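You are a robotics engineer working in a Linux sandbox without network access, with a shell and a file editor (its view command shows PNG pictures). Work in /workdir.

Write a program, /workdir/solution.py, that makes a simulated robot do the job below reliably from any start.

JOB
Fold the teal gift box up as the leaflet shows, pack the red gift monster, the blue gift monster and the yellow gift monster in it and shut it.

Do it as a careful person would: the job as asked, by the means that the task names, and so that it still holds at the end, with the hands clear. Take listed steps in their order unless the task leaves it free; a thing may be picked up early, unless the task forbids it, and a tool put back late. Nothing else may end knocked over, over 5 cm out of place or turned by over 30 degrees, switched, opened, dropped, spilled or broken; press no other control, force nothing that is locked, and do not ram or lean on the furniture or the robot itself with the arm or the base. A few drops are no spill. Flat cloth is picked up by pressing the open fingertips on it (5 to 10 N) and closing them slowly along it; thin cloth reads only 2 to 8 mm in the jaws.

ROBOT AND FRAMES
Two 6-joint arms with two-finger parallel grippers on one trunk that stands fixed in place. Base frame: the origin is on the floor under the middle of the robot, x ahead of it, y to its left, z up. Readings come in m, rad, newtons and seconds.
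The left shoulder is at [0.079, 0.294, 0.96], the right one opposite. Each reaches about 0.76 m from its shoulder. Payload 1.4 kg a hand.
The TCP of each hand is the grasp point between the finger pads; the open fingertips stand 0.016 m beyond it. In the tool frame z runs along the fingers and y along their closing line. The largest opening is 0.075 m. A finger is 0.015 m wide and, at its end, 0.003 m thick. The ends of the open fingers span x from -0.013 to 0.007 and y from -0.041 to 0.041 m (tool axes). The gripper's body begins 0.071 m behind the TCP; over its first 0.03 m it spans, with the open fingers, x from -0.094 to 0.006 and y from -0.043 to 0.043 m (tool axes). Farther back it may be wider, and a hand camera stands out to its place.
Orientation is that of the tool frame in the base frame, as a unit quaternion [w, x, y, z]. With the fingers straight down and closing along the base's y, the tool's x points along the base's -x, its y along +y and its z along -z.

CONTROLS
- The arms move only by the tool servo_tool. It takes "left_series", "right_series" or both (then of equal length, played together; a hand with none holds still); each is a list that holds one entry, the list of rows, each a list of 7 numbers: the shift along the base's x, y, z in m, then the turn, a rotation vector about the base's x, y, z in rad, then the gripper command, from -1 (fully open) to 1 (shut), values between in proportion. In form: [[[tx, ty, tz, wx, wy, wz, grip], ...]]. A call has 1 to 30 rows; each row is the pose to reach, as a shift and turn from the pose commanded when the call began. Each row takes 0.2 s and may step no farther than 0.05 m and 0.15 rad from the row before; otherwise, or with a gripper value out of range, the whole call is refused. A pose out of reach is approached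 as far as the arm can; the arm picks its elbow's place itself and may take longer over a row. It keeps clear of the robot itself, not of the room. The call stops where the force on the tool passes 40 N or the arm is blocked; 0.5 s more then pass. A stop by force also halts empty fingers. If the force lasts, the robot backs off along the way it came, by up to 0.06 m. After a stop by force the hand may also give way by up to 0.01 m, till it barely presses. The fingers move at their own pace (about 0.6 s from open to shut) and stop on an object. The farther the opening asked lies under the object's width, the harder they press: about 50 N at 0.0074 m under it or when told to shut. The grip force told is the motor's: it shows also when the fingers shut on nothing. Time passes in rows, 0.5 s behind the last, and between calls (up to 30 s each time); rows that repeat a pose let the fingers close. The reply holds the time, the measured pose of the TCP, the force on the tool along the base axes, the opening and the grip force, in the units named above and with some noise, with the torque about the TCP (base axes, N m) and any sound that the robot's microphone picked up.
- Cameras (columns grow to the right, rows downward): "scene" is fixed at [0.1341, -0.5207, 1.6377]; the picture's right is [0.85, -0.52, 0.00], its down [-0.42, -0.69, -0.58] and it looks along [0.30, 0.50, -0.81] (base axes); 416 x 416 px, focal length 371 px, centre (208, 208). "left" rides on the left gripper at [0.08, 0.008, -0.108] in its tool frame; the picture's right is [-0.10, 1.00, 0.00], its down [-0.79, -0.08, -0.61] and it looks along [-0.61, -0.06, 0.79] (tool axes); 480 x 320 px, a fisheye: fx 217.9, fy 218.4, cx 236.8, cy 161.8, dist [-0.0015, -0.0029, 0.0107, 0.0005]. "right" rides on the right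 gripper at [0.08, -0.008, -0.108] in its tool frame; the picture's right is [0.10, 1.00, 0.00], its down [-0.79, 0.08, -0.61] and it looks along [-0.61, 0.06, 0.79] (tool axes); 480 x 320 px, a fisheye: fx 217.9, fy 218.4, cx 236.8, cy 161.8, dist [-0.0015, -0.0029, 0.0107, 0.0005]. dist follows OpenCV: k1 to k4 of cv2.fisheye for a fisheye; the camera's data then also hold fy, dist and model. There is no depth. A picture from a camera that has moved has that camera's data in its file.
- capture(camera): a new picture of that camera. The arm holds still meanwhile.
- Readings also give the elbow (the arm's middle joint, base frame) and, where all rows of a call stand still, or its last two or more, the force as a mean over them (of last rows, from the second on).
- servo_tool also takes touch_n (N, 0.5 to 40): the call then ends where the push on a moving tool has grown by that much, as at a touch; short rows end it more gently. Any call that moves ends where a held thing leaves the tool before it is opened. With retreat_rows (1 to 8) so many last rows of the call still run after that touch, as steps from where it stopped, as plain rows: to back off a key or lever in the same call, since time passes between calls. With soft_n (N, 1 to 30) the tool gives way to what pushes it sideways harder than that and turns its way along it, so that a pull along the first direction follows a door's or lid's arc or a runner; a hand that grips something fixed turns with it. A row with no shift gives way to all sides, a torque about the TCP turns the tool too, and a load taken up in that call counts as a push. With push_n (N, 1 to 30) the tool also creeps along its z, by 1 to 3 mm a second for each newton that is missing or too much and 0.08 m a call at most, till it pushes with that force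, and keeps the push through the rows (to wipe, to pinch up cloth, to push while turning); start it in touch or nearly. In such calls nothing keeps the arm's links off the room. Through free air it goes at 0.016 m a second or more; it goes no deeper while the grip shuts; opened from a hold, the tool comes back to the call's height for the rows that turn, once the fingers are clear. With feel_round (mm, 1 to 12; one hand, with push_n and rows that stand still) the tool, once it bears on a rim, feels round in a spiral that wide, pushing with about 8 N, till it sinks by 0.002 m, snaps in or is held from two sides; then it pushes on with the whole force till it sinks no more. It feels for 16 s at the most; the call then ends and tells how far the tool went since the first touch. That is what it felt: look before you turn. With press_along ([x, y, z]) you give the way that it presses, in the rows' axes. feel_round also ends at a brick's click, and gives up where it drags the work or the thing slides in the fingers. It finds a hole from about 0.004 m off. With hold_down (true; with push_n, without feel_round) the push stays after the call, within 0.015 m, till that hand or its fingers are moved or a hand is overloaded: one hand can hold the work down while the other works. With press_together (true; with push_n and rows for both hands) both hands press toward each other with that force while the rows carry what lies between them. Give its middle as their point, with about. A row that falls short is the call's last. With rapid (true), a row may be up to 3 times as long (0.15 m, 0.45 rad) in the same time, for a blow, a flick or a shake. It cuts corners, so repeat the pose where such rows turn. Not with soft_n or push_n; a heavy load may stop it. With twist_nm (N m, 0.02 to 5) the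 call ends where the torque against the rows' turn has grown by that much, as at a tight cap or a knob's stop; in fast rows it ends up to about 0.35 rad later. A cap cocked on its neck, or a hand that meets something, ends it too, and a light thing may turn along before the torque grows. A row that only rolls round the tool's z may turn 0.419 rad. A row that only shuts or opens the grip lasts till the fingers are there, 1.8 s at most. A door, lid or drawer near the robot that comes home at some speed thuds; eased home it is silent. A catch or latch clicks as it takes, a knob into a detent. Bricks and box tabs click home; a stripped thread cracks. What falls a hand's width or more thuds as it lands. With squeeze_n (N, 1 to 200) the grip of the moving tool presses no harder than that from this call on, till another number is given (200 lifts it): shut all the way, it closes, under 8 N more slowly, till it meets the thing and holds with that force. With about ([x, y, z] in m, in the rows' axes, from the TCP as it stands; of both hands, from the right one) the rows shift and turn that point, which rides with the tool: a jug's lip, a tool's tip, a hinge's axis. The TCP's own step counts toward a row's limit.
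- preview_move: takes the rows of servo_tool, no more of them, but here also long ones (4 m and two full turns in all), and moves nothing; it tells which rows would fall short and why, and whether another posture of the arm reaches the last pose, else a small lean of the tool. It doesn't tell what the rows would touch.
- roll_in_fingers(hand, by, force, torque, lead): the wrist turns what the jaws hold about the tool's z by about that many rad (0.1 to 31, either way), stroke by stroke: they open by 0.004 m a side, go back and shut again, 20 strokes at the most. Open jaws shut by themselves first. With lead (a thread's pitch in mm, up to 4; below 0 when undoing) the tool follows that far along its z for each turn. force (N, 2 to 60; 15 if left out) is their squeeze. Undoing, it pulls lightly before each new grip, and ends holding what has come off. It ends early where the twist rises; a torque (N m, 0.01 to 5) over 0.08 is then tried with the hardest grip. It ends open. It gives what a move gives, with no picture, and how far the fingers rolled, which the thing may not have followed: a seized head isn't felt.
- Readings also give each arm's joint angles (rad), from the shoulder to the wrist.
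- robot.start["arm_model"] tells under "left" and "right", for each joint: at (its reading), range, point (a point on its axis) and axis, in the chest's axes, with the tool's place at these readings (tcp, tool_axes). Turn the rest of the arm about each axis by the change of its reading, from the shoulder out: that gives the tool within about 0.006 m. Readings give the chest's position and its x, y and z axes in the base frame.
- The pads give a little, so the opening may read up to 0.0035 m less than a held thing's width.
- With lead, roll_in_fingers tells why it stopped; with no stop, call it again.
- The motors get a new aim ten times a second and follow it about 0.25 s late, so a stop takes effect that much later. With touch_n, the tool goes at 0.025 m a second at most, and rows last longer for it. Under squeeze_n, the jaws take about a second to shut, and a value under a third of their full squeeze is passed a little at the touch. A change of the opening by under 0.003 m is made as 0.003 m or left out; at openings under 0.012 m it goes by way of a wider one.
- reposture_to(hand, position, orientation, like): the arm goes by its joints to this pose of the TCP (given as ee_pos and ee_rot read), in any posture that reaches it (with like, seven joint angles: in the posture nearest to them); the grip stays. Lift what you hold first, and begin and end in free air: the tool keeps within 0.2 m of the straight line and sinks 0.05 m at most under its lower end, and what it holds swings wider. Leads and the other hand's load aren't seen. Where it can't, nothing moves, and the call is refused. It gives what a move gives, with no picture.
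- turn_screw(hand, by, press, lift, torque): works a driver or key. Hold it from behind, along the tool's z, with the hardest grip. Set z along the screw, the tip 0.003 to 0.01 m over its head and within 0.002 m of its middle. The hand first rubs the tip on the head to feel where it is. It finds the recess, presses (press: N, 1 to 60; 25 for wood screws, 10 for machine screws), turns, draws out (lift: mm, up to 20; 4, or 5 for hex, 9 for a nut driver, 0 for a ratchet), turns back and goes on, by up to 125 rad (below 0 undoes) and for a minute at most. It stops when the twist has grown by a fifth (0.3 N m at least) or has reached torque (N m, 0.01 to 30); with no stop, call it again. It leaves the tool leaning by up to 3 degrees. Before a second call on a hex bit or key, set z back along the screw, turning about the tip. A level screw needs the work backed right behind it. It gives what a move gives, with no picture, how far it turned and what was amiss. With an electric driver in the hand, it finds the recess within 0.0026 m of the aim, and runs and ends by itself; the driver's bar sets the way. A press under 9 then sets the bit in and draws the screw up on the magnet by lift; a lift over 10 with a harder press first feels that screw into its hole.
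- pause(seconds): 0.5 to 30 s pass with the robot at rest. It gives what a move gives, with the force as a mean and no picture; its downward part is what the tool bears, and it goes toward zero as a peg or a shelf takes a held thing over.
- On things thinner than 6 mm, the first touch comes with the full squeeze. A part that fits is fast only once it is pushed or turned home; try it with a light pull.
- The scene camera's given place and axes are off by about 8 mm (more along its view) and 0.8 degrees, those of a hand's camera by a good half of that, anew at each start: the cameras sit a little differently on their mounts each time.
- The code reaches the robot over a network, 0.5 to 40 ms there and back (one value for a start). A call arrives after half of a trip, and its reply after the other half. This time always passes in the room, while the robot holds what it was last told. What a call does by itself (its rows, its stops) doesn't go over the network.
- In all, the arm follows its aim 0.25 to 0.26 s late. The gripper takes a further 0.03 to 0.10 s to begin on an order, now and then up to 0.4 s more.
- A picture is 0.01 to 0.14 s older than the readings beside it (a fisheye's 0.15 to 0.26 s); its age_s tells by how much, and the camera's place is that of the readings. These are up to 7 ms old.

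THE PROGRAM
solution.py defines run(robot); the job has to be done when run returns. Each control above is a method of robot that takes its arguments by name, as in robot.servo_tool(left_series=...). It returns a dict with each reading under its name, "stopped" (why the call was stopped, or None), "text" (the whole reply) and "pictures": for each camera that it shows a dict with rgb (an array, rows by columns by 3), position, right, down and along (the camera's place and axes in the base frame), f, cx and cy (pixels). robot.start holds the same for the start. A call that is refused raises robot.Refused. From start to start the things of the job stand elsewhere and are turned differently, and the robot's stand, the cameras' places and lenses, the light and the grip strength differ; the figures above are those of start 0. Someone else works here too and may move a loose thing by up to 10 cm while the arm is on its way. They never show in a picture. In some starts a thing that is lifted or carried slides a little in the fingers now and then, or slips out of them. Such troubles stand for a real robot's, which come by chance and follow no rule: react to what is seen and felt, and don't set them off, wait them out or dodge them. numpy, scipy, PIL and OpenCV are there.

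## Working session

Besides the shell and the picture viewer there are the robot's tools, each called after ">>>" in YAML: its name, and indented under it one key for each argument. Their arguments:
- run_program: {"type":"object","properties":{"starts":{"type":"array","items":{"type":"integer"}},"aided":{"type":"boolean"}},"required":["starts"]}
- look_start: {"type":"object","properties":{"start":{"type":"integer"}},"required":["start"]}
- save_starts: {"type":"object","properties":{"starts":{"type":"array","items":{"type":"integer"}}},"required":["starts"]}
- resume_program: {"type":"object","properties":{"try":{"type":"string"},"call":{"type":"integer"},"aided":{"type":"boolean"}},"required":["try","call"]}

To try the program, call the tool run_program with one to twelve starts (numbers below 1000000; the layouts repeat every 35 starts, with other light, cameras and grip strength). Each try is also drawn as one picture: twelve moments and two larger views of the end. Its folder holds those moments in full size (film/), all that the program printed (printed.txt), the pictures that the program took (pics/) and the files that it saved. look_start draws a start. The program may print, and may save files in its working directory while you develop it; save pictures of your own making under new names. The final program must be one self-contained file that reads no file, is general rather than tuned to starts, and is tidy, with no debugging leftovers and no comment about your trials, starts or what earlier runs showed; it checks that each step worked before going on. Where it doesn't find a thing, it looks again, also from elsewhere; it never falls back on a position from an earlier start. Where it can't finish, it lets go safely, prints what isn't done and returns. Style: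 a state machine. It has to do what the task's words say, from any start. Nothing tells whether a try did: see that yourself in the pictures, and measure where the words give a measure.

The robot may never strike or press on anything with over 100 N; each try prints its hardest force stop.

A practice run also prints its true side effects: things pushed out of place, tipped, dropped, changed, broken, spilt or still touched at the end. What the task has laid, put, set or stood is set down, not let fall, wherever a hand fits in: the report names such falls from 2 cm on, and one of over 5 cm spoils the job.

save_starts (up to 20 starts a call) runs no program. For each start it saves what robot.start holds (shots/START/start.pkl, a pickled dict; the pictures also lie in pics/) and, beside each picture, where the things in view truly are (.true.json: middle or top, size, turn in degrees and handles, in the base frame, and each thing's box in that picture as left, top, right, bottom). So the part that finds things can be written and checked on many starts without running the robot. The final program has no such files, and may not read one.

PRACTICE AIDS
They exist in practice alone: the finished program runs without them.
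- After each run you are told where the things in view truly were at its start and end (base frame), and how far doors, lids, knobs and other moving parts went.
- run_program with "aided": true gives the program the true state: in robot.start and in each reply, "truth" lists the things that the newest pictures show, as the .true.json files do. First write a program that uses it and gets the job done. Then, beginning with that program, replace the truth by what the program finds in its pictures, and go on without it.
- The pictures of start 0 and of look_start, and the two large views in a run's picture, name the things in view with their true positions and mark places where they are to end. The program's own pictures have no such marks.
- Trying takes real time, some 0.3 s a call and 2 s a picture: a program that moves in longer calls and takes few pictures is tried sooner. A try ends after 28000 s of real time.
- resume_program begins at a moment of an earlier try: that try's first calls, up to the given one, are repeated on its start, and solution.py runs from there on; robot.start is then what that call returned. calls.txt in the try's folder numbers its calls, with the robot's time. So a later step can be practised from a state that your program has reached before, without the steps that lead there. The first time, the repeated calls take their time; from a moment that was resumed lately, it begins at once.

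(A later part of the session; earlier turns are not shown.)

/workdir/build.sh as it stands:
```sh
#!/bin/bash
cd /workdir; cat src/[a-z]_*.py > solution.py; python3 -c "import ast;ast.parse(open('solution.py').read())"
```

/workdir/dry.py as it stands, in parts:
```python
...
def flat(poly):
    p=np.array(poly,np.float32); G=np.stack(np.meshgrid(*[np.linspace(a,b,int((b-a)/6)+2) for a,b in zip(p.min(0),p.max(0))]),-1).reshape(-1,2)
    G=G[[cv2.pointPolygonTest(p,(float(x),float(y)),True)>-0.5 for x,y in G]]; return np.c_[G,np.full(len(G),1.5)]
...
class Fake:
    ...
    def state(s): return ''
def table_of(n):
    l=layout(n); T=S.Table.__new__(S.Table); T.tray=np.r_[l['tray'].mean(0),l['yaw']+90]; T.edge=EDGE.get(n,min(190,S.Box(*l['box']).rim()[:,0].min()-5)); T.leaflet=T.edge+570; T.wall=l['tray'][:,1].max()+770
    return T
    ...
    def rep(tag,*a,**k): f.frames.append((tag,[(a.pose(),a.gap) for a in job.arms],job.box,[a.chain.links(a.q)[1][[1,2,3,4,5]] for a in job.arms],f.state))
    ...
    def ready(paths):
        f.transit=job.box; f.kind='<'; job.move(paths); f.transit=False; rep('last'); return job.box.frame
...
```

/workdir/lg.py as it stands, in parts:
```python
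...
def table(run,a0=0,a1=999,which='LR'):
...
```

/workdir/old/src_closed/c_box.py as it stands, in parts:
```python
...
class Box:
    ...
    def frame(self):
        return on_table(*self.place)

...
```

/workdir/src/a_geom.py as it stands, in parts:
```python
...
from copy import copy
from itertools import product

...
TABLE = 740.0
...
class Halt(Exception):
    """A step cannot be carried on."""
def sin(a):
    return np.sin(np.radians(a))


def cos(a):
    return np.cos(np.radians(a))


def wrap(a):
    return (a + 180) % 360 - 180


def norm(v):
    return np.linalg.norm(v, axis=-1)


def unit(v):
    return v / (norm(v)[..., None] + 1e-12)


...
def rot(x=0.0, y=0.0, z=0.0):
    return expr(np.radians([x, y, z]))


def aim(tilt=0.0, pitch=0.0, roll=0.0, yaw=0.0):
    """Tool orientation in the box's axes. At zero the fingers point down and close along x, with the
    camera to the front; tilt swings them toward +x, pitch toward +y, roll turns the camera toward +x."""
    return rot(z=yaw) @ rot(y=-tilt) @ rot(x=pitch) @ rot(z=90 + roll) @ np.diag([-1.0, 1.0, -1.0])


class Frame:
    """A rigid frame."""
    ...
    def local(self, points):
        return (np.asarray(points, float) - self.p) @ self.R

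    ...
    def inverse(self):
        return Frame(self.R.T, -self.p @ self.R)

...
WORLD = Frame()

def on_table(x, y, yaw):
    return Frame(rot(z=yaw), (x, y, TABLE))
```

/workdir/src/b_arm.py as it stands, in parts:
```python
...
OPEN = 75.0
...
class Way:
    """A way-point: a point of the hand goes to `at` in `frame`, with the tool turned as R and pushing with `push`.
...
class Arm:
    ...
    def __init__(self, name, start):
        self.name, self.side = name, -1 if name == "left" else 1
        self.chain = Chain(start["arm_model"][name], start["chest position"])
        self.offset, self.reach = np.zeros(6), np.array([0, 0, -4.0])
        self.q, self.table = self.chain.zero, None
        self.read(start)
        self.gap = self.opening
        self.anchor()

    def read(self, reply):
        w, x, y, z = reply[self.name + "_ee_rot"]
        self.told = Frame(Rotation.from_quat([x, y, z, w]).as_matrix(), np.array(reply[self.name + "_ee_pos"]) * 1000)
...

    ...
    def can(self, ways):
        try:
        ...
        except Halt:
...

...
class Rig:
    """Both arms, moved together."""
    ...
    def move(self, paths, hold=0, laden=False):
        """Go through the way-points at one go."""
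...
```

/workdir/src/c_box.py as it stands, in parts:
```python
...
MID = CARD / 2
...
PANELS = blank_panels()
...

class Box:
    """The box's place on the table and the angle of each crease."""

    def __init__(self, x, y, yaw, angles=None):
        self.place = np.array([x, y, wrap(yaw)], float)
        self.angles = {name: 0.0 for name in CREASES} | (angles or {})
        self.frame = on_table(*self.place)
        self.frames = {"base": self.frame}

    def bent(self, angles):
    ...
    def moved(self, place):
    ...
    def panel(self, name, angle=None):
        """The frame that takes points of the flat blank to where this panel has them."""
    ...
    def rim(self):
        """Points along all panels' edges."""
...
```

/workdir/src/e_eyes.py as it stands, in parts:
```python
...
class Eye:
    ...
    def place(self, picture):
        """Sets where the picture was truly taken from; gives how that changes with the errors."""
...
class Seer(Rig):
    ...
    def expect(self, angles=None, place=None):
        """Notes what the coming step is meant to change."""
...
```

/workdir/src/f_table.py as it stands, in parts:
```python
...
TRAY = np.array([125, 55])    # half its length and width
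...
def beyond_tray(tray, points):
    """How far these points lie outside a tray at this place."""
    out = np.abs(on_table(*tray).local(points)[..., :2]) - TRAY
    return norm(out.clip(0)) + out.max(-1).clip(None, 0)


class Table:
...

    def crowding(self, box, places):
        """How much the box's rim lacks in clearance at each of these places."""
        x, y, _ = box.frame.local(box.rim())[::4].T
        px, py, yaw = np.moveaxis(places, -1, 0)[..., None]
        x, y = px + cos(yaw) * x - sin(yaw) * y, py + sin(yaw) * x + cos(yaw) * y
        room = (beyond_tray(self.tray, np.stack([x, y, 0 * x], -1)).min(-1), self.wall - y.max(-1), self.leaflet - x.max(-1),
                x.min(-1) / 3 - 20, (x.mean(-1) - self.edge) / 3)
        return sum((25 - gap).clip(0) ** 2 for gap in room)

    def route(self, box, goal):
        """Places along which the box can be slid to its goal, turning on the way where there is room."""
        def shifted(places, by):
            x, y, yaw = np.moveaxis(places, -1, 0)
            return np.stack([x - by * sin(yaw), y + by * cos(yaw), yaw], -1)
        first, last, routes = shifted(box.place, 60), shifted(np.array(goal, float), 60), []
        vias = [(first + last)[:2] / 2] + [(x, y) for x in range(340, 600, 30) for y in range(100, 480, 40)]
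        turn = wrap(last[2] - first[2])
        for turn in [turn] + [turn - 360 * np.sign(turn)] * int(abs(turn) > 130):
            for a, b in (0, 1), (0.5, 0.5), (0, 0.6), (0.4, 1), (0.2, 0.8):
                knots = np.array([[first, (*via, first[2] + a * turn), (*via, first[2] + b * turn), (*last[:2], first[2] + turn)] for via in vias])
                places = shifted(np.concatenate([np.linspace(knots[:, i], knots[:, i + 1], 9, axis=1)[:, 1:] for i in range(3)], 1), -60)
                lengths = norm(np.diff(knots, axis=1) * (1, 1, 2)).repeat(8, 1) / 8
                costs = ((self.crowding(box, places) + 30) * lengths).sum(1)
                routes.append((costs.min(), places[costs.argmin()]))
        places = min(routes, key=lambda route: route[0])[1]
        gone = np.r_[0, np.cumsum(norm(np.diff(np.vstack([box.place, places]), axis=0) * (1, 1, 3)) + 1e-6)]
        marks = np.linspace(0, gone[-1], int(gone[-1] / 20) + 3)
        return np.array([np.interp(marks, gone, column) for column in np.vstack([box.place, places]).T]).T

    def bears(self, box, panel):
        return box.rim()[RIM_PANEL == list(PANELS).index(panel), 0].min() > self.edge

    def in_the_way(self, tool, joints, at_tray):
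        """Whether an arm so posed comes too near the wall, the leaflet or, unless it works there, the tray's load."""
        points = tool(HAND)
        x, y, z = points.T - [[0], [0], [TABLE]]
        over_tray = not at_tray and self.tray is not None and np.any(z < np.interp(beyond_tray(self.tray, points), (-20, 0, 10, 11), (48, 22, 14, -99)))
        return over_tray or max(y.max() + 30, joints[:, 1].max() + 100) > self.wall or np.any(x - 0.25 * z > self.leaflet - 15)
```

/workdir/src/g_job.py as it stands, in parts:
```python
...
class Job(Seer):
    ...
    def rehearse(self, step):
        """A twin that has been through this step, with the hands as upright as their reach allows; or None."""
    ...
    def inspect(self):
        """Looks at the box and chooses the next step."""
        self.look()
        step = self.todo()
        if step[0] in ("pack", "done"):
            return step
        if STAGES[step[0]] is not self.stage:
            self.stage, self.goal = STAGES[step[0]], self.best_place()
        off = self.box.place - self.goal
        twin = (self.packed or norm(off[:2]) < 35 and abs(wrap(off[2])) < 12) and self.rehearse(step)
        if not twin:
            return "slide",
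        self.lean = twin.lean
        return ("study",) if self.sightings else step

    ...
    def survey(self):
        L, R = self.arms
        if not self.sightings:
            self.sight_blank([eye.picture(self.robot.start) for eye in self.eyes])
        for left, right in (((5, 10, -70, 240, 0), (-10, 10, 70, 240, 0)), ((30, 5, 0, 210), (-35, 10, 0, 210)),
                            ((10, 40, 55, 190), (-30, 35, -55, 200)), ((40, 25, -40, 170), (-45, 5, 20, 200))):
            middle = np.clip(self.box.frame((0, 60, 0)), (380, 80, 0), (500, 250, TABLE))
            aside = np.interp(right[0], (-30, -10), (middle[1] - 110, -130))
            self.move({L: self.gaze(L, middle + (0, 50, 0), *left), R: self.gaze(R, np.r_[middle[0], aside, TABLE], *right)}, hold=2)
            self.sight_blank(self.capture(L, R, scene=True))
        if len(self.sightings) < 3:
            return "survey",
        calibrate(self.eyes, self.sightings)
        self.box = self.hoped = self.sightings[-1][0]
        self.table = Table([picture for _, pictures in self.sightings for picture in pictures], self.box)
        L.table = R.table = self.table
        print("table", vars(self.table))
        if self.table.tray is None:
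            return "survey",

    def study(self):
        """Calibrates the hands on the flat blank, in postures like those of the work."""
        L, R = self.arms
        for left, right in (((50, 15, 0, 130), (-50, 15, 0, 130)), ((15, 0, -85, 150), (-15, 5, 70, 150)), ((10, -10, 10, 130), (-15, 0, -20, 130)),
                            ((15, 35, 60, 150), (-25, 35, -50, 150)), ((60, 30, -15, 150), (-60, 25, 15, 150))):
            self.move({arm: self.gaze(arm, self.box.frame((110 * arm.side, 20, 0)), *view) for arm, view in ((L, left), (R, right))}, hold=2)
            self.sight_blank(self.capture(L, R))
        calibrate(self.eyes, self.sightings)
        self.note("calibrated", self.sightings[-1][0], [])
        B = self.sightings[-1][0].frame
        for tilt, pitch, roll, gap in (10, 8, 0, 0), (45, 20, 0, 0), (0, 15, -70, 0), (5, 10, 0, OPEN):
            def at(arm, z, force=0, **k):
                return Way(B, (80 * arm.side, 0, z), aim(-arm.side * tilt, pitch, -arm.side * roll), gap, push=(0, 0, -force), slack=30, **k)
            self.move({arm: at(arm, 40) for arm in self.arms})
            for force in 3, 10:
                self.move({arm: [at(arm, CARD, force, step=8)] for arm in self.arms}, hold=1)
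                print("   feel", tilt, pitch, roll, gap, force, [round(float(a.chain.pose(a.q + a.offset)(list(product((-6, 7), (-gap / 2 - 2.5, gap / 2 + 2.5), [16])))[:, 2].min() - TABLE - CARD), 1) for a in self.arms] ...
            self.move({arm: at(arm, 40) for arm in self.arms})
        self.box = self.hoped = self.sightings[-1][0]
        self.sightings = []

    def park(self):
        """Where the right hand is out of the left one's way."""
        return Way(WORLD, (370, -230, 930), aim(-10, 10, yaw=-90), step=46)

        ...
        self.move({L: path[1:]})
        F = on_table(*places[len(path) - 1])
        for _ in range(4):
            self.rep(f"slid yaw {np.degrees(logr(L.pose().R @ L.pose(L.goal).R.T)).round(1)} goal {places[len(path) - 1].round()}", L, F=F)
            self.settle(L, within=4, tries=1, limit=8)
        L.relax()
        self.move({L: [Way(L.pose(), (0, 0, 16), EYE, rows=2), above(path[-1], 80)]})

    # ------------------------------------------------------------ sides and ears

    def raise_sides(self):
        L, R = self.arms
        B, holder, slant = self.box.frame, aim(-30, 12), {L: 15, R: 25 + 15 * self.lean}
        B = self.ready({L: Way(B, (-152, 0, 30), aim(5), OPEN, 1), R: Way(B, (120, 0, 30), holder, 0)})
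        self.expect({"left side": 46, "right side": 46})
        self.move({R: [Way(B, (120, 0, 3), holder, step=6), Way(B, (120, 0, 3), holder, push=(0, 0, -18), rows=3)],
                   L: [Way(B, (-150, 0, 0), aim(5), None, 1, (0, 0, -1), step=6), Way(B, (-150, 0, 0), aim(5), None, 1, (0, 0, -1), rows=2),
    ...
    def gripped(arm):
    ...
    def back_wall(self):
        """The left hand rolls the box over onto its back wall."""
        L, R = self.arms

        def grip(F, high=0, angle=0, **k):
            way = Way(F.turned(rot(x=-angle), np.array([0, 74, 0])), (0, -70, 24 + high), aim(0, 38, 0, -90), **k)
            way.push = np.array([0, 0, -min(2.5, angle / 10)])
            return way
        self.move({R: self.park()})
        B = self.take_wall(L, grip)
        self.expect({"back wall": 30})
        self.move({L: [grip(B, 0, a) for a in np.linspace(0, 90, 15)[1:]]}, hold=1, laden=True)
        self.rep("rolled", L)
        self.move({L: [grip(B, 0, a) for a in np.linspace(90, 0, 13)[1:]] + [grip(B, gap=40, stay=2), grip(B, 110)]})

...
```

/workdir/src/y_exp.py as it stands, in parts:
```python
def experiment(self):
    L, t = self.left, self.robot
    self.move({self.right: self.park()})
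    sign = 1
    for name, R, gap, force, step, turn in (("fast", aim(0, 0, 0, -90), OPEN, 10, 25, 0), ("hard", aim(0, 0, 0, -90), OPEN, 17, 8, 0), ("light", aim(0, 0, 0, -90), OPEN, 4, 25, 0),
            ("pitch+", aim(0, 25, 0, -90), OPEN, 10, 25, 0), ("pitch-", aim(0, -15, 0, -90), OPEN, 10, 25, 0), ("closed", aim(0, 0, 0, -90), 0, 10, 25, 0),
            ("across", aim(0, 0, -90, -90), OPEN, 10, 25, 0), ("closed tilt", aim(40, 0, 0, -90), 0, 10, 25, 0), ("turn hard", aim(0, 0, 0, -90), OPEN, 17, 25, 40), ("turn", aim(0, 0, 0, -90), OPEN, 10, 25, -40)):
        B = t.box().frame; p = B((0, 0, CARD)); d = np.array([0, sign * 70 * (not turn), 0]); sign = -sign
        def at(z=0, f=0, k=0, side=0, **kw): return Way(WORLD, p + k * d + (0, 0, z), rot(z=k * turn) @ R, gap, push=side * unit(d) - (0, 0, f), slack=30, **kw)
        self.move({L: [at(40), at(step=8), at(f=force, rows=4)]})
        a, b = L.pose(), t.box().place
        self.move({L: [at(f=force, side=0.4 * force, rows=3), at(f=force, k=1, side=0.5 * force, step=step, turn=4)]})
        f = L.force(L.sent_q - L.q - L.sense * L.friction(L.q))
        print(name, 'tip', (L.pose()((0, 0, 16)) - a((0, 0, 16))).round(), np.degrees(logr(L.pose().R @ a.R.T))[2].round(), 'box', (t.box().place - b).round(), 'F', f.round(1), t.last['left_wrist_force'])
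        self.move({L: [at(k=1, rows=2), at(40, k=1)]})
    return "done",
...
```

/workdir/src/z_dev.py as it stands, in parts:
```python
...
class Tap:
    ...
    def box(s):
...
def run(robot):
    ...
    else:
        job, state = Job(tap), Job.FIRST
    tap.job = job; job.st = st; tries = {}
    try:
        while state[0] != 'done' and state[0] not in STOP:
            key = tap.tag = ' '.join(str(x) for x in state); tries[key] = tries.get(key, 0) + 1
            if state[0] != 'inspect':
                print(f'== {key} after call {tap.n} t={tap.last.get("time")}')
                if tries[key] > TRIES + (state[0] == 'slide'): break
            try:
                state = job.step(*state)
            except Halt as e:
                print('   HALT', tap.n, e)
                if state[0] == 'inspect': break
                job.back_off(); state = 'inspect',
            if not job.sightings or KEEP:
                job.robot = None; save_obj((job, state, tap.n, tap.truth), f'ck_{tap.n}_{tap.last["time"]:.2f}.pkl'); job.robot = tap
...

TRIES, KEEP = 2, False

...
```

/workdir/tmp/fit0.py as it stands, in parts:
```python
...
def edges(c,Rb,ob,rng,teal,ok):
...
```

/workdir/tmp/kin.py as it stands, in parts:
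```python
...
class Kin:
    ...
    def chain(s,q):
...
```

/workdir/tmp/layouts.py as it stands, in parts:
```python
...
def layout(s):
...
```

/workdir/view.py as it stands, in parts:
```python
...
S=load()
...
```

```bash
cd /workdir; python3 - <<'E'
import sys; sys.path[:0]=['/workdir','/workdir/tmp']
from layouts import *
for s in range(35):
    l=layout(s); print(s,np.round(l['box']).astype(int).tolist(),'tray',np.round(l['tray'].mean(0)).astype(int).tolist(),round(l['yaw']),end=' | ' if s%2==0 else '\n')
E
grep -n -A22 "def carry\|def drag\|def move_box" old/src_pre_vision/g_job.py old/src_closed/e_job.py | cut -c1-220 | head -70
```

```text
0 [521, 232, -28] tray [511, -91] 111 | 1 [364, 164, -69] tray [344, -170] -54
2 [359, 87, 20] tray [299, -194] -69 | 3 [519, 165, 4] tray [520, -199] -133
4 [492, 143, 66] tray [409, -175] 57 | 5 [458, 249, -19] tray [436, -93] 81
6 [508, 72, -35] tray [468, -180] 69 | 7 [507, 162, 2] tray [509, -177] 177
8 [476, 222, -35] tray [471, -126] 78 | 9 [388, 173, -97] tray [261, -130] 25
10 [414, 123, -71] tray [478, -210] -77 | 11 [390, 139, -80] tray [436, -196] 26
12 [449, 199, -65] tray [496, -111] 97 | 13 [441, 59, -70] tray [593, -236] -166
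14 [435, 276, -85] tray [407, -136] 103 | 15 [329, 15, -14] tray [403, -227] -69
16 [355, 197, -159] tray [340, -168] -105 | 17 [428, 101, -87] tray [540, -176] -122
18 [415, 254, -105] tray [487, -52] -51 | 19 [479, 207, 20] tray [507, -77] 109
20 [460, 110, -117] tray [542, -189] -110 | 21 [340, 239, 5] tray [417, -109] 71
22 [342, 158, 10] tray [347, -163] -126 | 23 [439, 131, 6] tray [473, -145] -88
24 [328, 90, 17] tray [424, -230] -146 | 25 [327, 198, 4] tray [411, -179] 17
26 [387, 177, 72] tray [283, -203] 27 | 27 [522, 279, -31] tray [481, -115] 65
28 [335, 264, -22] tray [443, -106] 161 | 29 [501, 128, -51] tray [489, -211] 170
30 [369, 121, -128] tray [501, -210] 93 | 31 [481, 178, -63] tray [596, -117] 139
32 [437, 214, 10] tray [281, -79] -164 | 33 [534, 100, -169] tray [363, -190] -165
34 [359, 175, -38] tray [486, -210] 110 | old/src_pre_vision/g_job.py:53:    def drag(self):
old/src_pre_vision/g_job.py-54-        L, R = self.arms
old/src_pre_vision/g_job.py-55-        L.offset = np.array([-11.4, 10.9, -1.6, 4.2, 2.1, -11.]) * 1e-3
old/src_pre_vision/g_job.py-56-        R.offset = np.array([-21.9, 13.9, -5.9, 12.2, -31.7, 14.2]) * 1e-3
old/src_pre_vision/g_job.py-57-        L.reach = R.reach = np.array([0, 0, -4.0])
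old/src_pre_vision/g_job.py-58-        self.move({R: Way(WORLD, (330, -250, 900), aim(-20, 0, yaw=-90)), L: Way(WORLD, (330, 200, 900), aim(yaw=-90))}, hold=3)
old/src_pre_vision/g_job.py-59-        self.robot.capture(camera="left")
old/src_pre_vision/g_job.py-60-        goal = np.array([410, 170, -85.0])
old/src_pre_vision/g_job.py-61-        for _ in range(2):
old/src_pre_vision/g_job.py-62-            box = self.look()
old/src_pre_vision/g_job.py-63-            B, p = box.frame, np.array([-40, 0, 3.0])
old/src_pre_vision/g_job.py-64-            if norm((goal - box.place) * (1, 1, 4)) < 15:
old/src_pre_vision/g_job.py-65-                break
old/src_pre_vision/g_job.py-66-            way = (goal - box.place)[:2] / norm((goal - box.place)[:2])
old/src_pre_vision/g_job.py-67-            self.move({L: [Way(B, p + (0, 0, 25), aim(), OPEN), Way(B, p, aim(), step=6), Way(B, p, aim(), push=(0, 0, -10), rows=2)]})
old/src_pre_vision/g_job.py-68-            self.rep("down", L)
old/src_pre_vision/g_job.py-69-            ways = []
old/src_pre_vision/g_job.py-70-            for k in np.linspace(0.1, 1, 10):
old/src_pre_vision/g_job.py-71-                F = on_table(*(box.place + (goal - box.place) * k))
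old/src_pre_vision/g_job.py-72-                ways.append(Way(F, p, aim(), push=F.R.T @ np.r_[5 * way, -10], step=20))
old/src_pre_vision/g_job.py-73-            self.move({L: ways})
old/src_pre_vision/g_job.py-74-            self.rep("dragged", L)
old/src_pre_vision/g_job.py-75-            self.move({L: [Way(F, p, aim(), rows=2), Way(F, p + (0, 0, 40), aim())]})
--
old/src_closed/e_job.py:40:    def drag(self):
old/src_closed/e_job.py-41-        L, R = self.arms
old/src_closed/e_job.py-42-        L.offset = np.array([-11.4, 10.9, -1.6, 4.2, 2.1, -11.]) * 1e-3
old/src_closed/e_job.py-43-        R.offset = np.array([-21.9, 13.9, -5.9, 12.2, -31.7, 14.2]) * 1e-3
old/src_closed/e_job.py-44-        L.reach = R.reach = np.array([0, 0, -4.0])
old/src_closed/e_job.py-45-        self.move({R: Way(WORLD, (330, -250, 900), aim(-20, 0, yaw=-90)), L: Way(WORLD, (330, 200, 900), aim(yaw=-90))}, hold=3)
old/src_closed/e_job.py-46-        self.robot.capture(camera="left")
old/src_closed/e_job.py-47-        goal = np.array([410, 170, -85.0])
old/src_closed/e_job.py-48-        for _ in range(2):
old/src_closed/e_job.py-49-            box = self.look()
old/src_closed/e_job.py-50-            B, p = box.frame, np.array([-40, 0, 3.0])
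old/src_closed/e_job.py-51-            if norm((goal - box.place) * (1, 1, 4)) < 15:
old/src_closed/e_job.py-52-                break
old/src_closed/e_job.py-53-            way = (goal - box.place)[:2] / norm((goal - box.place)[:2])
old/src_closed/e_job.py-54-            self.move({L: [Way(B, p + (0, 0, 25), aim(), OPEN), Way(B, p, aim(), step=6), Way(B, p, aim(), push=(0, 0, -10), rows=2)]})
old/src_closed/e_job.py-55-            self.rep("down", L)
old/src_closed/e_job.py-56-            ways = []
old/src_closed/e_job.py-57-            for k in np.linspace(0.1, 1, 10):
old/src_closed/e_job.py-58-                F = on_table(*(box.place + (goal - box.place) * k))
old/src_closed/e_job.py-59-                ways.append(Way(F, p, aim(), push=F.R.T @ np.r_[5 * way, -10], step=20))
old/src_closed/e_job.py-60-            self.move({L: ways})
old/src_closed/e_job.py-61-            self.rep("dragged", L)
old/src_closed/e_job.py-62-            self.move({L: [Way(F, p, aim(), rows=2), Way(F, p + (0, 0, 40), aim())]})
```

```bash
cd /workdir; python3 - <<'E'
s=open('src/y_exp.py').read()
a=s.index('    for name, R'); b=s.index('        B = t.box()')
s=s[:a]+'''    for name, R, gap, force, step, turn in (("pitch+", aim(0, 25, 0, -90), OPEN, 6, 10, 0), ("pitch++", aim(0, 48, 0, -90), OPEN, 6, 10, 0), ("pitch-", aim(0, -15, 0, -90), OPEN, 6, 10, 0), ("closed", aim(0, 0, 0, -90), 0, 6, 10, 0),
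            ("across", aim(0, 0, -90, -90), OPEN, 6, 10, 0), ("closed tilt", aim(40, 0, 0, -90), 0, 6, 10, 0), ("half", aim(0, 0, 0, -90), 30, 6, 10, 0), ("open", aim(0, 0, 0, -90), OPEN, 6, 10, 0), ("crawl", aim(0, 0, 0, -90), OPEN, 10, 2.5, 0)):
'''+s[b:]
open('src/y_exp.py','w').write(s)
E
sh build.sh; python3 -c "import solution" && echo ok
```

```text
ok
```

>>> run_program:
  starts: [13]
  aided: true

```text
start 13: the program ran to its end; ended at 76 s after 29 calls; force stops 0; side effects: none; picture: runs/076_start13/film.png
truly, at the start (base frame, m): teal gift box middle [0.441, 0.059, 0.741], turned -70.0 degrees; gift monster middle [0.573, -0.158, 0.76], turned -166.0 degrees; teal gift box inside top [0.442, 0.059, 0.743], turned -70.0 degrees; gift monster middle [0.593, -0.237, 0.759], turned -166.0 degrees; gift monster middle [0.613, -0.314, 0.76], turned -166.0 degrees; teal gift box inner wall middle [0.296, 0.005, 0.741], turned to -0.0 degrees (shut 90.0, open 0.0); teal gift box wall top middle [0.322, 0.015, 0.741], turned to -0.0 degrees (shut 90.0, open 0.0); teal gift box left front ear middle [0.308, 0.131, 0.741], turned to -0.0 degrees (shut 90.0, open 0.0); teal gift box front wall middle [0.348, 0.025, 0.741], turned to -0.0 degrees (shut 90.0, open 0.0); teal gift box right front ear middle [0.386, -0.082, 0.741], turned to -0.0 degrees (shut 90.0, open 0.0); teal gift box left side middle [0.401, 0.165, 0.741], turned to 0.0 degrees (shut 90.0, open 0.0); teal gift box right side middle [0.48, -0.048, 0.741], turned to 0.0 degrees (shut 90.0, open 0.0); gift tray middle [0.593, -0.236, 0.745], turned -166.0 degrees; teal gift box left back ear middle [0.494, 0.199, 0.741], turned to 0.0 degrees (shut 90.0,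 open 0.0); teal gift box back wall middle [0.533, 0.093, 0.741], turned to -0.0 degrees (shut 90.0, open 0.0); teal gift box right back ear middle [0.572, -0.014, 0.741], turned to 0.0 degrees (shut 90.0, open 0.0)
truly, at the end (base frame, m): teal gift box middle [0.46, 0.112, 0.741], turned -67.0 degrees; gift monster middle [0.573, -0.158, 0.76], turned -166.0 degrees; teal gift box inside top [0.461, 0.112, 0.743], turned -67.0 degrees; gift monster middle [0.593, -0.237, 0.759], turned -166.0 degrees; gift monster middle [0.613, -0.314, 0.76], turned -166.0 degrees; teal gift box back wall middle [0.551, 0.15, 0.742], turned to 0.0 degrees (shut 90.0, open 0.0); teal gift box left side middle [0.415, 0.216, 0.742], turned to 0.4 degrees (shut 90.0, open 0.0); teal gift box front wall middle [0.369, 0.073, 0.742], turned to 0.0 degrees (shut 90.0, open 0.0); teal gift box right side middle [0.504, 0.007, 0.742], turned to 0.4 degrees (shut 90.0, open 0.0); teal gift box left back ear middle [0.506, 0.254, 0.742], turned to 0.2 degrees (shut 90.0, open 0.0); teal gift box wall top middle [0.343, 0.062, 0.742], turned to 0.0 degrees (shut 90.0, open 0.0); teal gift box left front ear middle [0.323, 0.177, 0.742], turned to -0.0 degrees (shut 90.0, open 0.0); teal gift box right back ear middle [0.595, 0.046, 0.742], turned to 0.3 degrees (shut 90.0, open 0.0); teal gift box inner wall middle [0.318, 0.051, 0.742], turned to 0.0 degrees (shut 90.0, open 0.0); teal gift box right front ear middle [0.412, -0.032, 0.742], turned to 0.0 degrees (shut 90.0, open 0.0); teal gift box lid middle [0.637, 0.187, 0.742], turned to -0.0 degrees (shut 90.0, open 0.0)
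truly, parts that move: teal gift box inner wall turns from 90 (shut) to 0 (open) degrees: -0 at the start, -0 to -0 on the way, 0 at the end; teal gift box wall top turns from 90 (shut) to 0 (open) degrees: -0 at the start, -0 to -0 on the way, 0 at the end; teal gift box left front ear turns from 90 (shut) to 0 (open) degrees: -0 at the start, -0 to -0 on the way, -0 at the end; teal gift box front wall turns from 90 (shut) to 0 (open) degrees: -0 at the start, -0 to 0.1 on the way, 0 at the end; teal gift box right front ear turns from 90 (shut) to 0 (open) degrees: -0 at the start, -0 to -0 on the way, 0 at the end; teal gift box left side turns from 90 (shut) to 0 (open) degrees: 0 at the start, 0 to 0.4 on the way, 0.4 at the end; teal gift box right side turns from 90 (shut) to 0 (open) degrees: 0 at the start, 0 to 0.4 on the way, 0.4 at the end; teal gift box left back ear turns from 90 (shut) to 0 (open) degrees: 0 at the start, 0 to 0.3 on the way, 0.2 at the end
```

```bash
cd /workdir; cat runs/076_start13/out.txt | cut -c1-200
```

```text
== experiment after call 0 t=0.0
pitch+ tip [ 5. 64.  1.] 0.0 box [ 3. 36. -2.] F [  1.8   3.2 -10.2] [0.9, -5.1, 7.7]
pitch++ tip [  1. -86.   2.] -3.0 box [0. 0. 0.] F [ 0.  -1.1 -6.5] [-0.5, 1.9, 7.2]
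pitch- tip [-2. 71.  0.] -0.0 box [-6. 44.  1.] F [ 0.4  3.  -4.8] [4.2, -5.6, 6.5]
closed tip [  4. -58.   1.] 0.0 box [  4. -40.   1.] F [-0.3 -5.  -9.4] [-2.7, 5.9, 9.7]
across tip [ 4. 60.  1.] -0.0 box [ 0. 37. -1.] F [ 0.3  3.4 -8.3] [2.3, -5.2, 6.0]
closed tilt tip [ 10. -66.   1.] 0.0 box [  9. -61.   2.] F [ 0.1 -5.3 -8.9] [-2.3, 5.4, 11.0]
half tip [ 7. 67.  1.] 0.0 box [ 1. 40. -1.] F [-0.   3.1 -5.1] [2.7, -5.3, 5.6]
open tip [  7. -68.   2.] 0.0 box [  4. -53.   4.] F [-0.7 -3.6 -8.1] [-4.1, 6.2, 8.1]
crawl tip [ 7. 64.  1.] 0.0 box [ 4. 50. -1.] F [-0.1  4.9 -8. ] [2.4, -5.8, 9.6]
== END ('done',) after call 29 t=76.3 real=140 cpu=1 box [460 112 741] -67 t0 
```

```bash
cd /workdir; rm src/y_exp.py; cat > ed.py <<'E'
def sub(f,a,b,n=1):
    f='/workdir/src/'+f+'.py'; s=open(f).read(); assert s.count(a)>=1,(f,a); assert n!=1 or s.count(a)==1,(f,a,s.count(a)); open(f,'w').write(s.replace(a,b))
def cut(f,a,b,new):
    """Replace from the start of a up to (not including) b."""
    f='/workdir/src/'+f+'.py'; s=open(f).read(); assert s.count(a)==1,(a,s.count(a)); i=s.index(a); j=s.index(b,i+1) if b else len(s); open(f,'w').write(s[:i]+new+s[j:])
E
python3 - <<'E'
from ed import *
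sub('a_geom','''def on_table(x, y, yaw):
    return Frame(rot(z=yaw), (x, y, TABLE))
''','''def on_table(x, y, yaw):
    return Frame(rot(z=yaw), (x, y, TABLE))


def placed(places, local):
    """Places on the table (x, y, yaw), from those given relative to other places."""
    (x, y, yaw), (u, v, turn) = np.moveaxis(places, -1, 0), np.moveaxis(local, -1, 0)
    return np.stack([x + cos(yaw) * u - sin(yaw) * v, y + sin(yaw) * u + cos(yaw) * v, yaw + turn], -1)
''')
sub('c_box','''class Box:
''','''MIDDLE_OF_BLANK, FRICTION_RADIUS = np.array([0, 55, 0]), 145


def blank_pushes():
    """The ways to push the flat blank with a fingertip, from its notches and edges. For each: where the tip comes down,
    where it meets the card, and the blank's places as the tip goes on in even steps."""
    nooks = [(92, -135, 135, 45), (104, 135, 205, 50), (86, 263, 222, 30), (132, 205, 180, 0), (20, -183, 90, 0), (50, -185, 90, 0),
             (15, 307, 270, 0), (45, 307, 270, 0), *((144, y, 180, 0) for y in (-85, -30, 15, 55, 90))]
    pushes = []
    for (x, y, inward, cone), s in product(nooks, (-1, 1)):
        tip = np.array([s * x, y, 0])
        for angle in np.unique(inward + cone * np.linspace(-1, 1, 5)):
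            arm, shift = tip - MIDDLE_OF_BLANK, np.array([s * cos(angle), sin(angle), 0])
            spin = np.cross(arm, shift) / FRICTION_RADIUS ** 2
            step = (shift - np.cross(spin, MIDDLE_OF_BLANK) + np.degrees(spin)) / norm(shift + np.cross(spin, arm))
            places = list(accumulate([5 * step] * 63, placed, initial=np.zeros(3)))
            pushes.append((tip - 22 * np.array([s * cos(inward), sin(inward), 0]), tip, places[::3]))
    return map(np.array, zip(*pushes))


LANDINGS, CONTACTS, PUSHED = blank_pushes()


class Box:
''')
sub('a_geom','from itertools import product','from itertools import accumulate, product')
cut('f_table','    def crowding(self','    def bears','''    def crowding(self, box, places):
        """How much the box's rim lacks in clearance at each of these places."""
        corners = cv2.convexHull(np.float32(box.frame.local(box.rim())[:, :2]))[:, 0]
        corners = np.linspace(corners, np.roll(corners, 1, 0), 200).transpose(1, 0, 2).reshape(-1, 2)
        corners = corners[np.unique(np.cumsum(norm(np.diff(corners, axis=0))) // 30, return_index=True)[1]]
        points = placed(places[..., None, :], np.c_[corners, 0 * corners[:, 0]])
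        x, y = points[..., 0], points[..., 1]
        room = (beyond_tray(self.tray, points).min(-1), self.wall - y.max(-1), self.leaflet - x.max(-1), x.min(-1) / 3 - 20, (x.mean(-1) - self.edge) / 3)
        return sum((25 - gap).clip(0) ** 2 for gap in room)

    def pushes(self, box, goal, shoulders):
        """The first pushes of the best series that bring the flat blank to its goal: each push's number, and its number of steps."""
        places, costs, firsts, found = box.place[None], np.zeros(1), None, []
        for _ in range(5):
            ahead = placed(places[:, None, None], PUSHED)
            tips = placed(ahead, CONTACTS[:, None])
            tips[:, :, 0] = placed(places[:, None], LANDINGS)
            x, y, _ = np.moveaxis(tips, -1, 0)
            free = (x > max(240, self.edge + 25)) & (x < self.leaflet - 60) & (y < self.wall - 110) & (beyond_tray(self.tray, tips) > 35)
            able = np.any([np.cumprod(free & (np.abs(norm(tips[..., :2] - at) - 420) < 190), 2) for at in shoulders], 0)
            toll = np.full(able.shape, 1e9)
            toll[able] = 2 + self.crowding(box, ahead[able]) / 10
            toll[:, :, 0] = 50
            cost = costs[:, None, None] + toll.cumsum(2)
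            off = np.c_[placed(ahead, MIDDLE_OF_BLANK).reshape(-1, 3) - placed(goal, MIDDLE_OF_BLANK)]
            off[:, 2] = 2.5 * wrap(off[:, 2])
            score = cost.ravel() + 3 * norm(off)
            score[::PUSHED.shape[1]] = 1e9
            best = score.argsort()[:5000]
            best = best[np.sort(np.unique(off[best] // 25, axis=0, return_index=True)[1])[:150]]
            node, push, steps = np.unravel_index(best, able.shape)
            firsts = np.c_[push, steps] if firsts is None else firsts[node]
            places, costs = ahead[node, push, steps], cost[node, push, steps]
            found += zip(score[best], *firsts.T)
        self.best = min(found)
        return list(dict.fromkeys((push, steps) for score, push, steps in sorted(found) if score < 1e8))

    def route(self, box, goal):
        """Places along which the box can be dragged to its goal, turning on the way where there is room."""
        first, last, routes = placed(box.place, MIDDLE_OF_BLANK), placed(goal, MIDDLE_OF_BLANK), []
        vias = [(first + last)[:2] / 2] + [(x, y) for x in range(340, 600, 30) for y in range(100, 480, 40)]
        turn = wrap(last[2] - first[2])
        for a, b in (0, 1), (0.5, 0.5), (0, 0.6), (0.4, 1), (0.2, 0.8):
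            knots = np.array([[first, (*via, first[2] + a * turn), (*via, first[2] + b * turn), (*last[:2], first[2] + turn)] for via in vias])
            places = placed(np.concatenate([np.linspace(knots[:, i], knots[:, i + 1], 9, axis=1)[:, 1:] for i in range(3)], 1), -MIDDLE_OF_BLANK)
            lengths = norm(np.diff(knots, axis=1) * (1, 1, 2)).repeat(8, 1) / 8
            costs = ((self.crowding(box, places) + 30) * lengths).sum(1)
            routes.append((costs.min(), places[costs.argmin()]))
        places = min(routes, key=lambda route: route[0])[1]
        gone = np.r_[0, np.cumsum(norm(np.diff(np.vstack([box.place, places]), axis=0) * (1, 1, 3)) + 1e-6)]
        marks = np.linspace(0, gone[-1], int(gone[-1] / 20) + 3)
        return np.array([np.interp(marks, gone, column) for column in np.vstack([box.place, places]).T]).T

''')
sub('f_table','''    out = np.abs(on_table(*tray).local(points)[..., :2]) - TRAY''','''    out = np.abs((points[..., :2] - tray[:2]) @ rot(z=tray[2])[:2, :2]) - TRAY''')
cut('g_job','''        B = self.sightings[-1][0].frame
        for tilt''','        self.box = self.hoped = self.sightings[-1][0]\n        self.sightings = []','')
cut('g_job','    def park(self):','    # ------------------------------------------------------------ sides and ears','''    # ------------------------------------------------------------ moving the box

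    @staticmethod
    def park(arm):
        """Where this hand is out of the other one's way."""
        return Way(WORLD, (330, 50 - 330 * arm.side, 940), aim(yaw=-90), step=46)

    def push(self):
        """A fingertip on the table pushes the flat blank toward its goal."""
        def tip(arm, at, high=0, **k):
            x, y = at[:2] - arm.shoulder
            R = aim(0, np.interp(np.hypot(x, y), (250, 330, 430, 540, 610), (-20, -8, 0, 20, 40)), 0, np.degrees(np.arctan2(y, x)) - 90)
            return Way(WORLD, (*at[:2], TABLE + high), R, 0, slack=15, **k)

        def ways(arm, push, steps):
            down, places = placed(self.box.place, LANDINGS[push]), placed(self.box.place, PUSHED[push, :steps + 1])
            tips = placed(places, CONTACTS[push])
            along = unit(np.diff([down, *tips], axis=0) * (1, 1, 0))
            return ([tip(arm, down, 70), tip(arm, down, 18, step=25), tip(arm, down, step=6), tip(arm, down, push=(0, 0, -4), rows=2)]
                    + [tip(arm, at, push=2 * way - (0, 0, 4), step=18) for at, way in zip(tips, along)]
                    + [tip(arm, tips[-1], stay=1), tip(arm, tips[-1] - 5 * along[-1], 12), tip(arm, tips[-1], 80)])
        pushes = self.table.pushes(self.box, self.goal, [arm.shoulder for arm in self.arms])
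        arm, push, steps = self.first_able(ways, ((arm, *push) for push in pushes[:40] for arm in self.arms))
        self.move({other: self.park(other) for other in self.arms if other is not arm})
        self.ready({arm: ways(arm, push, steps)[0]})
        self.expect(place=placed(self.box.place, PUSHED[push, steps]))
        path = ways(arm, push, steps)
        self.move({arm: path[1:4]})
        self.rep(f"down {CONTACTS[push]} {PUSHED[push, steps].round()} -> {self.hoped.place.round()} goal {self.goal}", arm)
        self.move({arm: path[4:-3]})
        self.rep("pushed", arm)
        self.move({arm: path[-3:]})

    @staticmethod
    def first_able(ways, choices):
        """The first of the choices, each led by an arm, whose ways that arm can go."""
        for choice in choices:
            if choice[0].can(ways(*choice)):
                return choice
        raise Halt("neither hand can get at it")

    def drag(self):
        """A hand takes a side wall from above and drags the box toward its goal."""
        def ways(arm, s, pitch, roll, share):
            name = "left side" if s < 0 else "right side"
            wall, angle = self.box.frame.inverse() @ self.box.panel(name), self.box.angles[name]

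            def grip(place, out=0, **k):
                return Way(on_table(*place), wall((s * (89 + 25 + out), 0, MID)), aim(-s * (90 - angle), pitch, roll), **k)
            places = route[:max(2, int(len(route) * share))] + self.box.place - route[0]
            return ([grip(places[0], 65, gap=36), grip(places[0], step=15), grip(places[0], gap=0, stay=2)] + [grip(place) for place in places[1:]]
                    + [grip(places[-1], stay=1), grip(places[-1], gap=36, stay=2), grip(places[-1], 70)])
        route = self.table.route(self.box, self.goal)
        choice = self.first_able(ways, ((arm, s, pitch, roll, share) for share in (1, 0.6, 0.3) for pitch in (0, 15, -15, 30)
                                        for arm in self.arms for s in (arm.side, -arm.side) for roll in (0, 180)))
        arm, share = choice[0], choice[-1]
        self.move({other: self.park(other) for other in self.arms if other is not arm})
        self.ready({arm: ways(*choice)[0]})
        self.expect(place=route[max(2, int(len(route) * share)) - 1])
        path = ways(*choice)
        self.move({arm: path[1:3]})
        self.rep(f"taken {choice[1:]} -> {self.hoped.place.round()}", arm)
        self.gripped(arm)
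        self.move({arm: path[3:-2]}, laden=True)
        self.rep("dragged", arm)
        self.move({arm: path[-2:]})

''')
sub('g_job','self.move({R: self.park()})','self.move({R: self.park(R)})')
sub('g_job','''norm(off[:2]) < 35 and abs(wrap(off[2])) < 12) and self.rehearse(step)
        if not twin:
            return "slide",
''','''norm(off[:2]) < 28 and abs(wrap(off[2])) < 9) and self.rehearse(step)
        if not twin:
            return ("push",) if step[0] == "raise_sides" else ("drag",)
''')
sub('b_arm','''        self.offset, self.reach = np.zeros(6)''','''        self.shoulder = self.chain.points[0, :2]
        self.offset, self.reach = np.zeros(6)''')
sub('z_dev',"TRIES + (state[0] == 'slide')","TRIES + 7 * (state[0] in ('push', 'drag'))")
sub('z_dev',"TRIES, KEEP = 2, False","TRIES, KEEP = 2, False")
E
sh build.sh; cat > tmp/p.py <<'E'
import sys,time; sys.path[:0]=['/workdir','/workdir/tmp']
from dry import *
rng=np.random.default_rng(0)
print([ (a.shoulder.round()) for a in S.Rig(Fake(0)).arms], S.PUSHED.shape)
P=np.vstack([flat(p[3]) for p in S.PANELS.values()]); print(P.mean(0), S.norm(P-P.mean(0)).mean())
for n in map(int,sys.argv[1:]):
    T=table_of(n); b=S.Box(*layout(n)['box']); sh=[np.array([60,300]),np.array([60,-300])]
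    shifts=np.array(list(S.product(range(-60,91,15),range(-40,161,15),range(-20,41,10)))); pl=S.FOR_SIDES+shifts; goal=pl[(S.norm(shifts*(1,.7,1.5))+T.crowding(b,pl)).argmin()]
    t=time.time(); out=[]; worst=0
    for k in range(12):
        off=b.place-goal
        if S.norm(off[:2])<28 and abs(S.wrap(off[2]))<9: break
        p,s=T.pushes(b,goal,sh)[0]; pl=S.placed(b.place,S.PUSHED[p,:s+1]); worst=max(worst,T.crowding(b,pl).max())
        b=b.moved(pl[-1]+rng.normal(size=3)*(6,6,3)*s/12); out.append(f'{S.CONTACTS[p,:2].tolist()}x{s}')
    print(n,np.round(layout(n)['box']),goal,k,'crowd',round(T.crowding(b,np.array(layout(n)['box']))),round(worst),f'{(time.time()-t)/max(k,1):.1f}s',*out[:6],flush=True)
E
python3 tmp/p.py $(seq 0 34)
```

```text
[array([ 60., 300.]), array([  60., -300.])] (50, 22, 3)
[ 0.     51.6701  1.5   ] 138.86029905167197
0 [521. 232. -28.] [412. 145. -83.] 2 crowd 0 0 1.7s [144, -85]x14 [-104, 135]x14
1 [364. 164. -69.] [397. 130. -83.] 1 crowd 0 0 2.3s [-104, 135]x6
2 [359.  87.  20.] [397. 130. -93.] 5 crowd 317 317 2.4s [-92, -135]x10 [92, -135]x10 [-86, 263]x9 [-132, 205]x1 [-104, 135]x18
3 [519. 165.   4.] [412. 130. -83.] 3 crowd 0 1 2.5s [104, 135]x3 [92, -135]x14 [-86, 263]x16
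4 [492. 143.  66.] [412. 130. -83.] 4 crowd 0 1 2.7s [-104, 135]x20 [104, 135]x12 [92, -135]x7 [-86, 263]x21
5 [458. 249. -19.] [412. 145. -93.] 3 crowd 0 0 2.1s [144, -30]x10 [-86, 263]x3 [-104, 135]x20
6 [508.  72. -35.] [412. 130. -83.] 3 crowd 435 435 1.9s [-92, -135]x2 [144, -85]x14 [-104, 135]x5
7 [507. 162.   2.] [412. 130. -83.] 3 crowd 0 0 1.8s [-92, -135]x3 [92, -135]x10 [-86, 263]x19
8 [476. 222. -35.] [412. 130. -83.] 2 crowd 0 15 2.4s [92, -135]x3 [-86, 263]x17
9 [388. 173. -97.] [397. 160. -93.] 0 crowd 0 0 0.0s
10 [414. 123. -71.] [412. 130. -83.] 1 crowd 0 0 2.0s [-86, 263]x3
11 [390. 139. -80.] [412. 130. -83.] 0 crowd 0 0 0.0s
12 [449. 199. -65.] [412. 130. -83.] 2 crowd 211 211 2.2s [104, 135]x4 [-144, 90]x6
13 [441.  59. -70.] [412. 130. -83.] 1 crowd 127 127 2.4s [144, -30]x6
14 [435. 276. -85.] [412. 130. -83.] 2 crowd 31 31 2.0s [-104, 135]x5 [-144, 15]x6
15 [329.  15. -14.] [412. 130. -83.] 3 crowd 328 328 2.4s [-20, -183]x13 [-86, 263]x9 [-132, 205]x12
16 [ 355.  197. -159.] [412. 130. -83.] 2 crowd 32 32 2.3s [104, 135]x14 [-144, -85]x15
17 [428. 101. -87.] [412. 130. -83.] 1 crowd 0 0 2.1s [104, 135]x3
18 [ 415.  254. -105.] [397. 175. -63.] 3 crowd 116 116 2.4s [104, 135]x4 [-144, -85]x8 [-104, 135]x4
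19 [479. 207.  20.] [412. 130. -73.] 3 crowd 0 0 2.4s [92, -135]x20 [-104, 135]x14 [-144, 15]x4
20 [ 460.  110. -117.] [412. 130. -83.] 2 crowd 527 527 2.2s [-104, 135]x6 [104, 135]x6
21 [340. 239.   5.] [412. 145. -93.] 3 crowd 0 0 2.2s [-50, -185]x9 [-86, 263]x12 [-104, 135]x21
22 [342. 158.  10.] [412. 130. -83.] 4 crowd 16 16 2.3s [-92, -135]x11 [-86, 263]x15 [-86, 263]x16 [-104, 135]x3
23 [439. 131.   6.] [412. 130. -83.] 2 crowd 0 2 2.0s [92, -135]x15 [-104, 135]x16
24 [328.  90.  17.] [382. 130. -63.] 4 crowd 6 60 2.0s [-92, -135]x15 [104, 135]x6 [-86, 263]x15 [-104, 135]x7
25 [327. 198.   4.] [412. 130. -83.] 4 crowd 0 0 2.1s [45, 307]x3 [-50, -185]x5 [-86, 263]x16 [-104, 135]x13
26 [387. 177.  72.] [397. 130. -43.] 3 crowd 330 330 2.7s [104, 135]x12 [-92, -135]x19 [-86, 263]x15
27 [522. 279. -31.] [412. 160. -83.] 3 crowd 0 0 2.0s [144, -85]x13 [-104, 135]x13 [-144, 90]x3
28 [335. 264. -22.] [397. 190. -83.] 2 crowd 0 5 1.9s [-132, 205]x21 [-104, 135]x3
29 [501. 128. -51.] [412. 130. -83.] 5 crowd 1712 1712 2.1s [-104, 135]x1 [144, -30]x2 [144, 15]x4 [104, 135]x5 [-144, 90]x5
30 [ 369.  121. -128.] [412. 130. -83.] 2 crowd 0 73 2.0s [-92, -135]x4 [104, 135]x12
31 [481. 178. -63.] [412. 145. -83.] 3 crowd 1933 1933 2.0s [-104, 135]x5 [144, 15]x7 [-104, 135]x7
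32 [437. 214.  10.] [ 412.  205. -103.] 3 crowd 0 0 2.2s [-86, 263]x19 [144, -85]x13 [-104, 135]x12
33 [ 534.  100. -169.] [412. 130. -83.] 4 crowd 0 15 2.0s [-15, 307]x8 [-92, -135]x19 [104, 135]x8 [-104, 135]x3
34 [359. 175. -38.] [412. 130. -83.] 2 crowd 0 0 2.2s [-104, 135]x5 [-132, 205]x11
```

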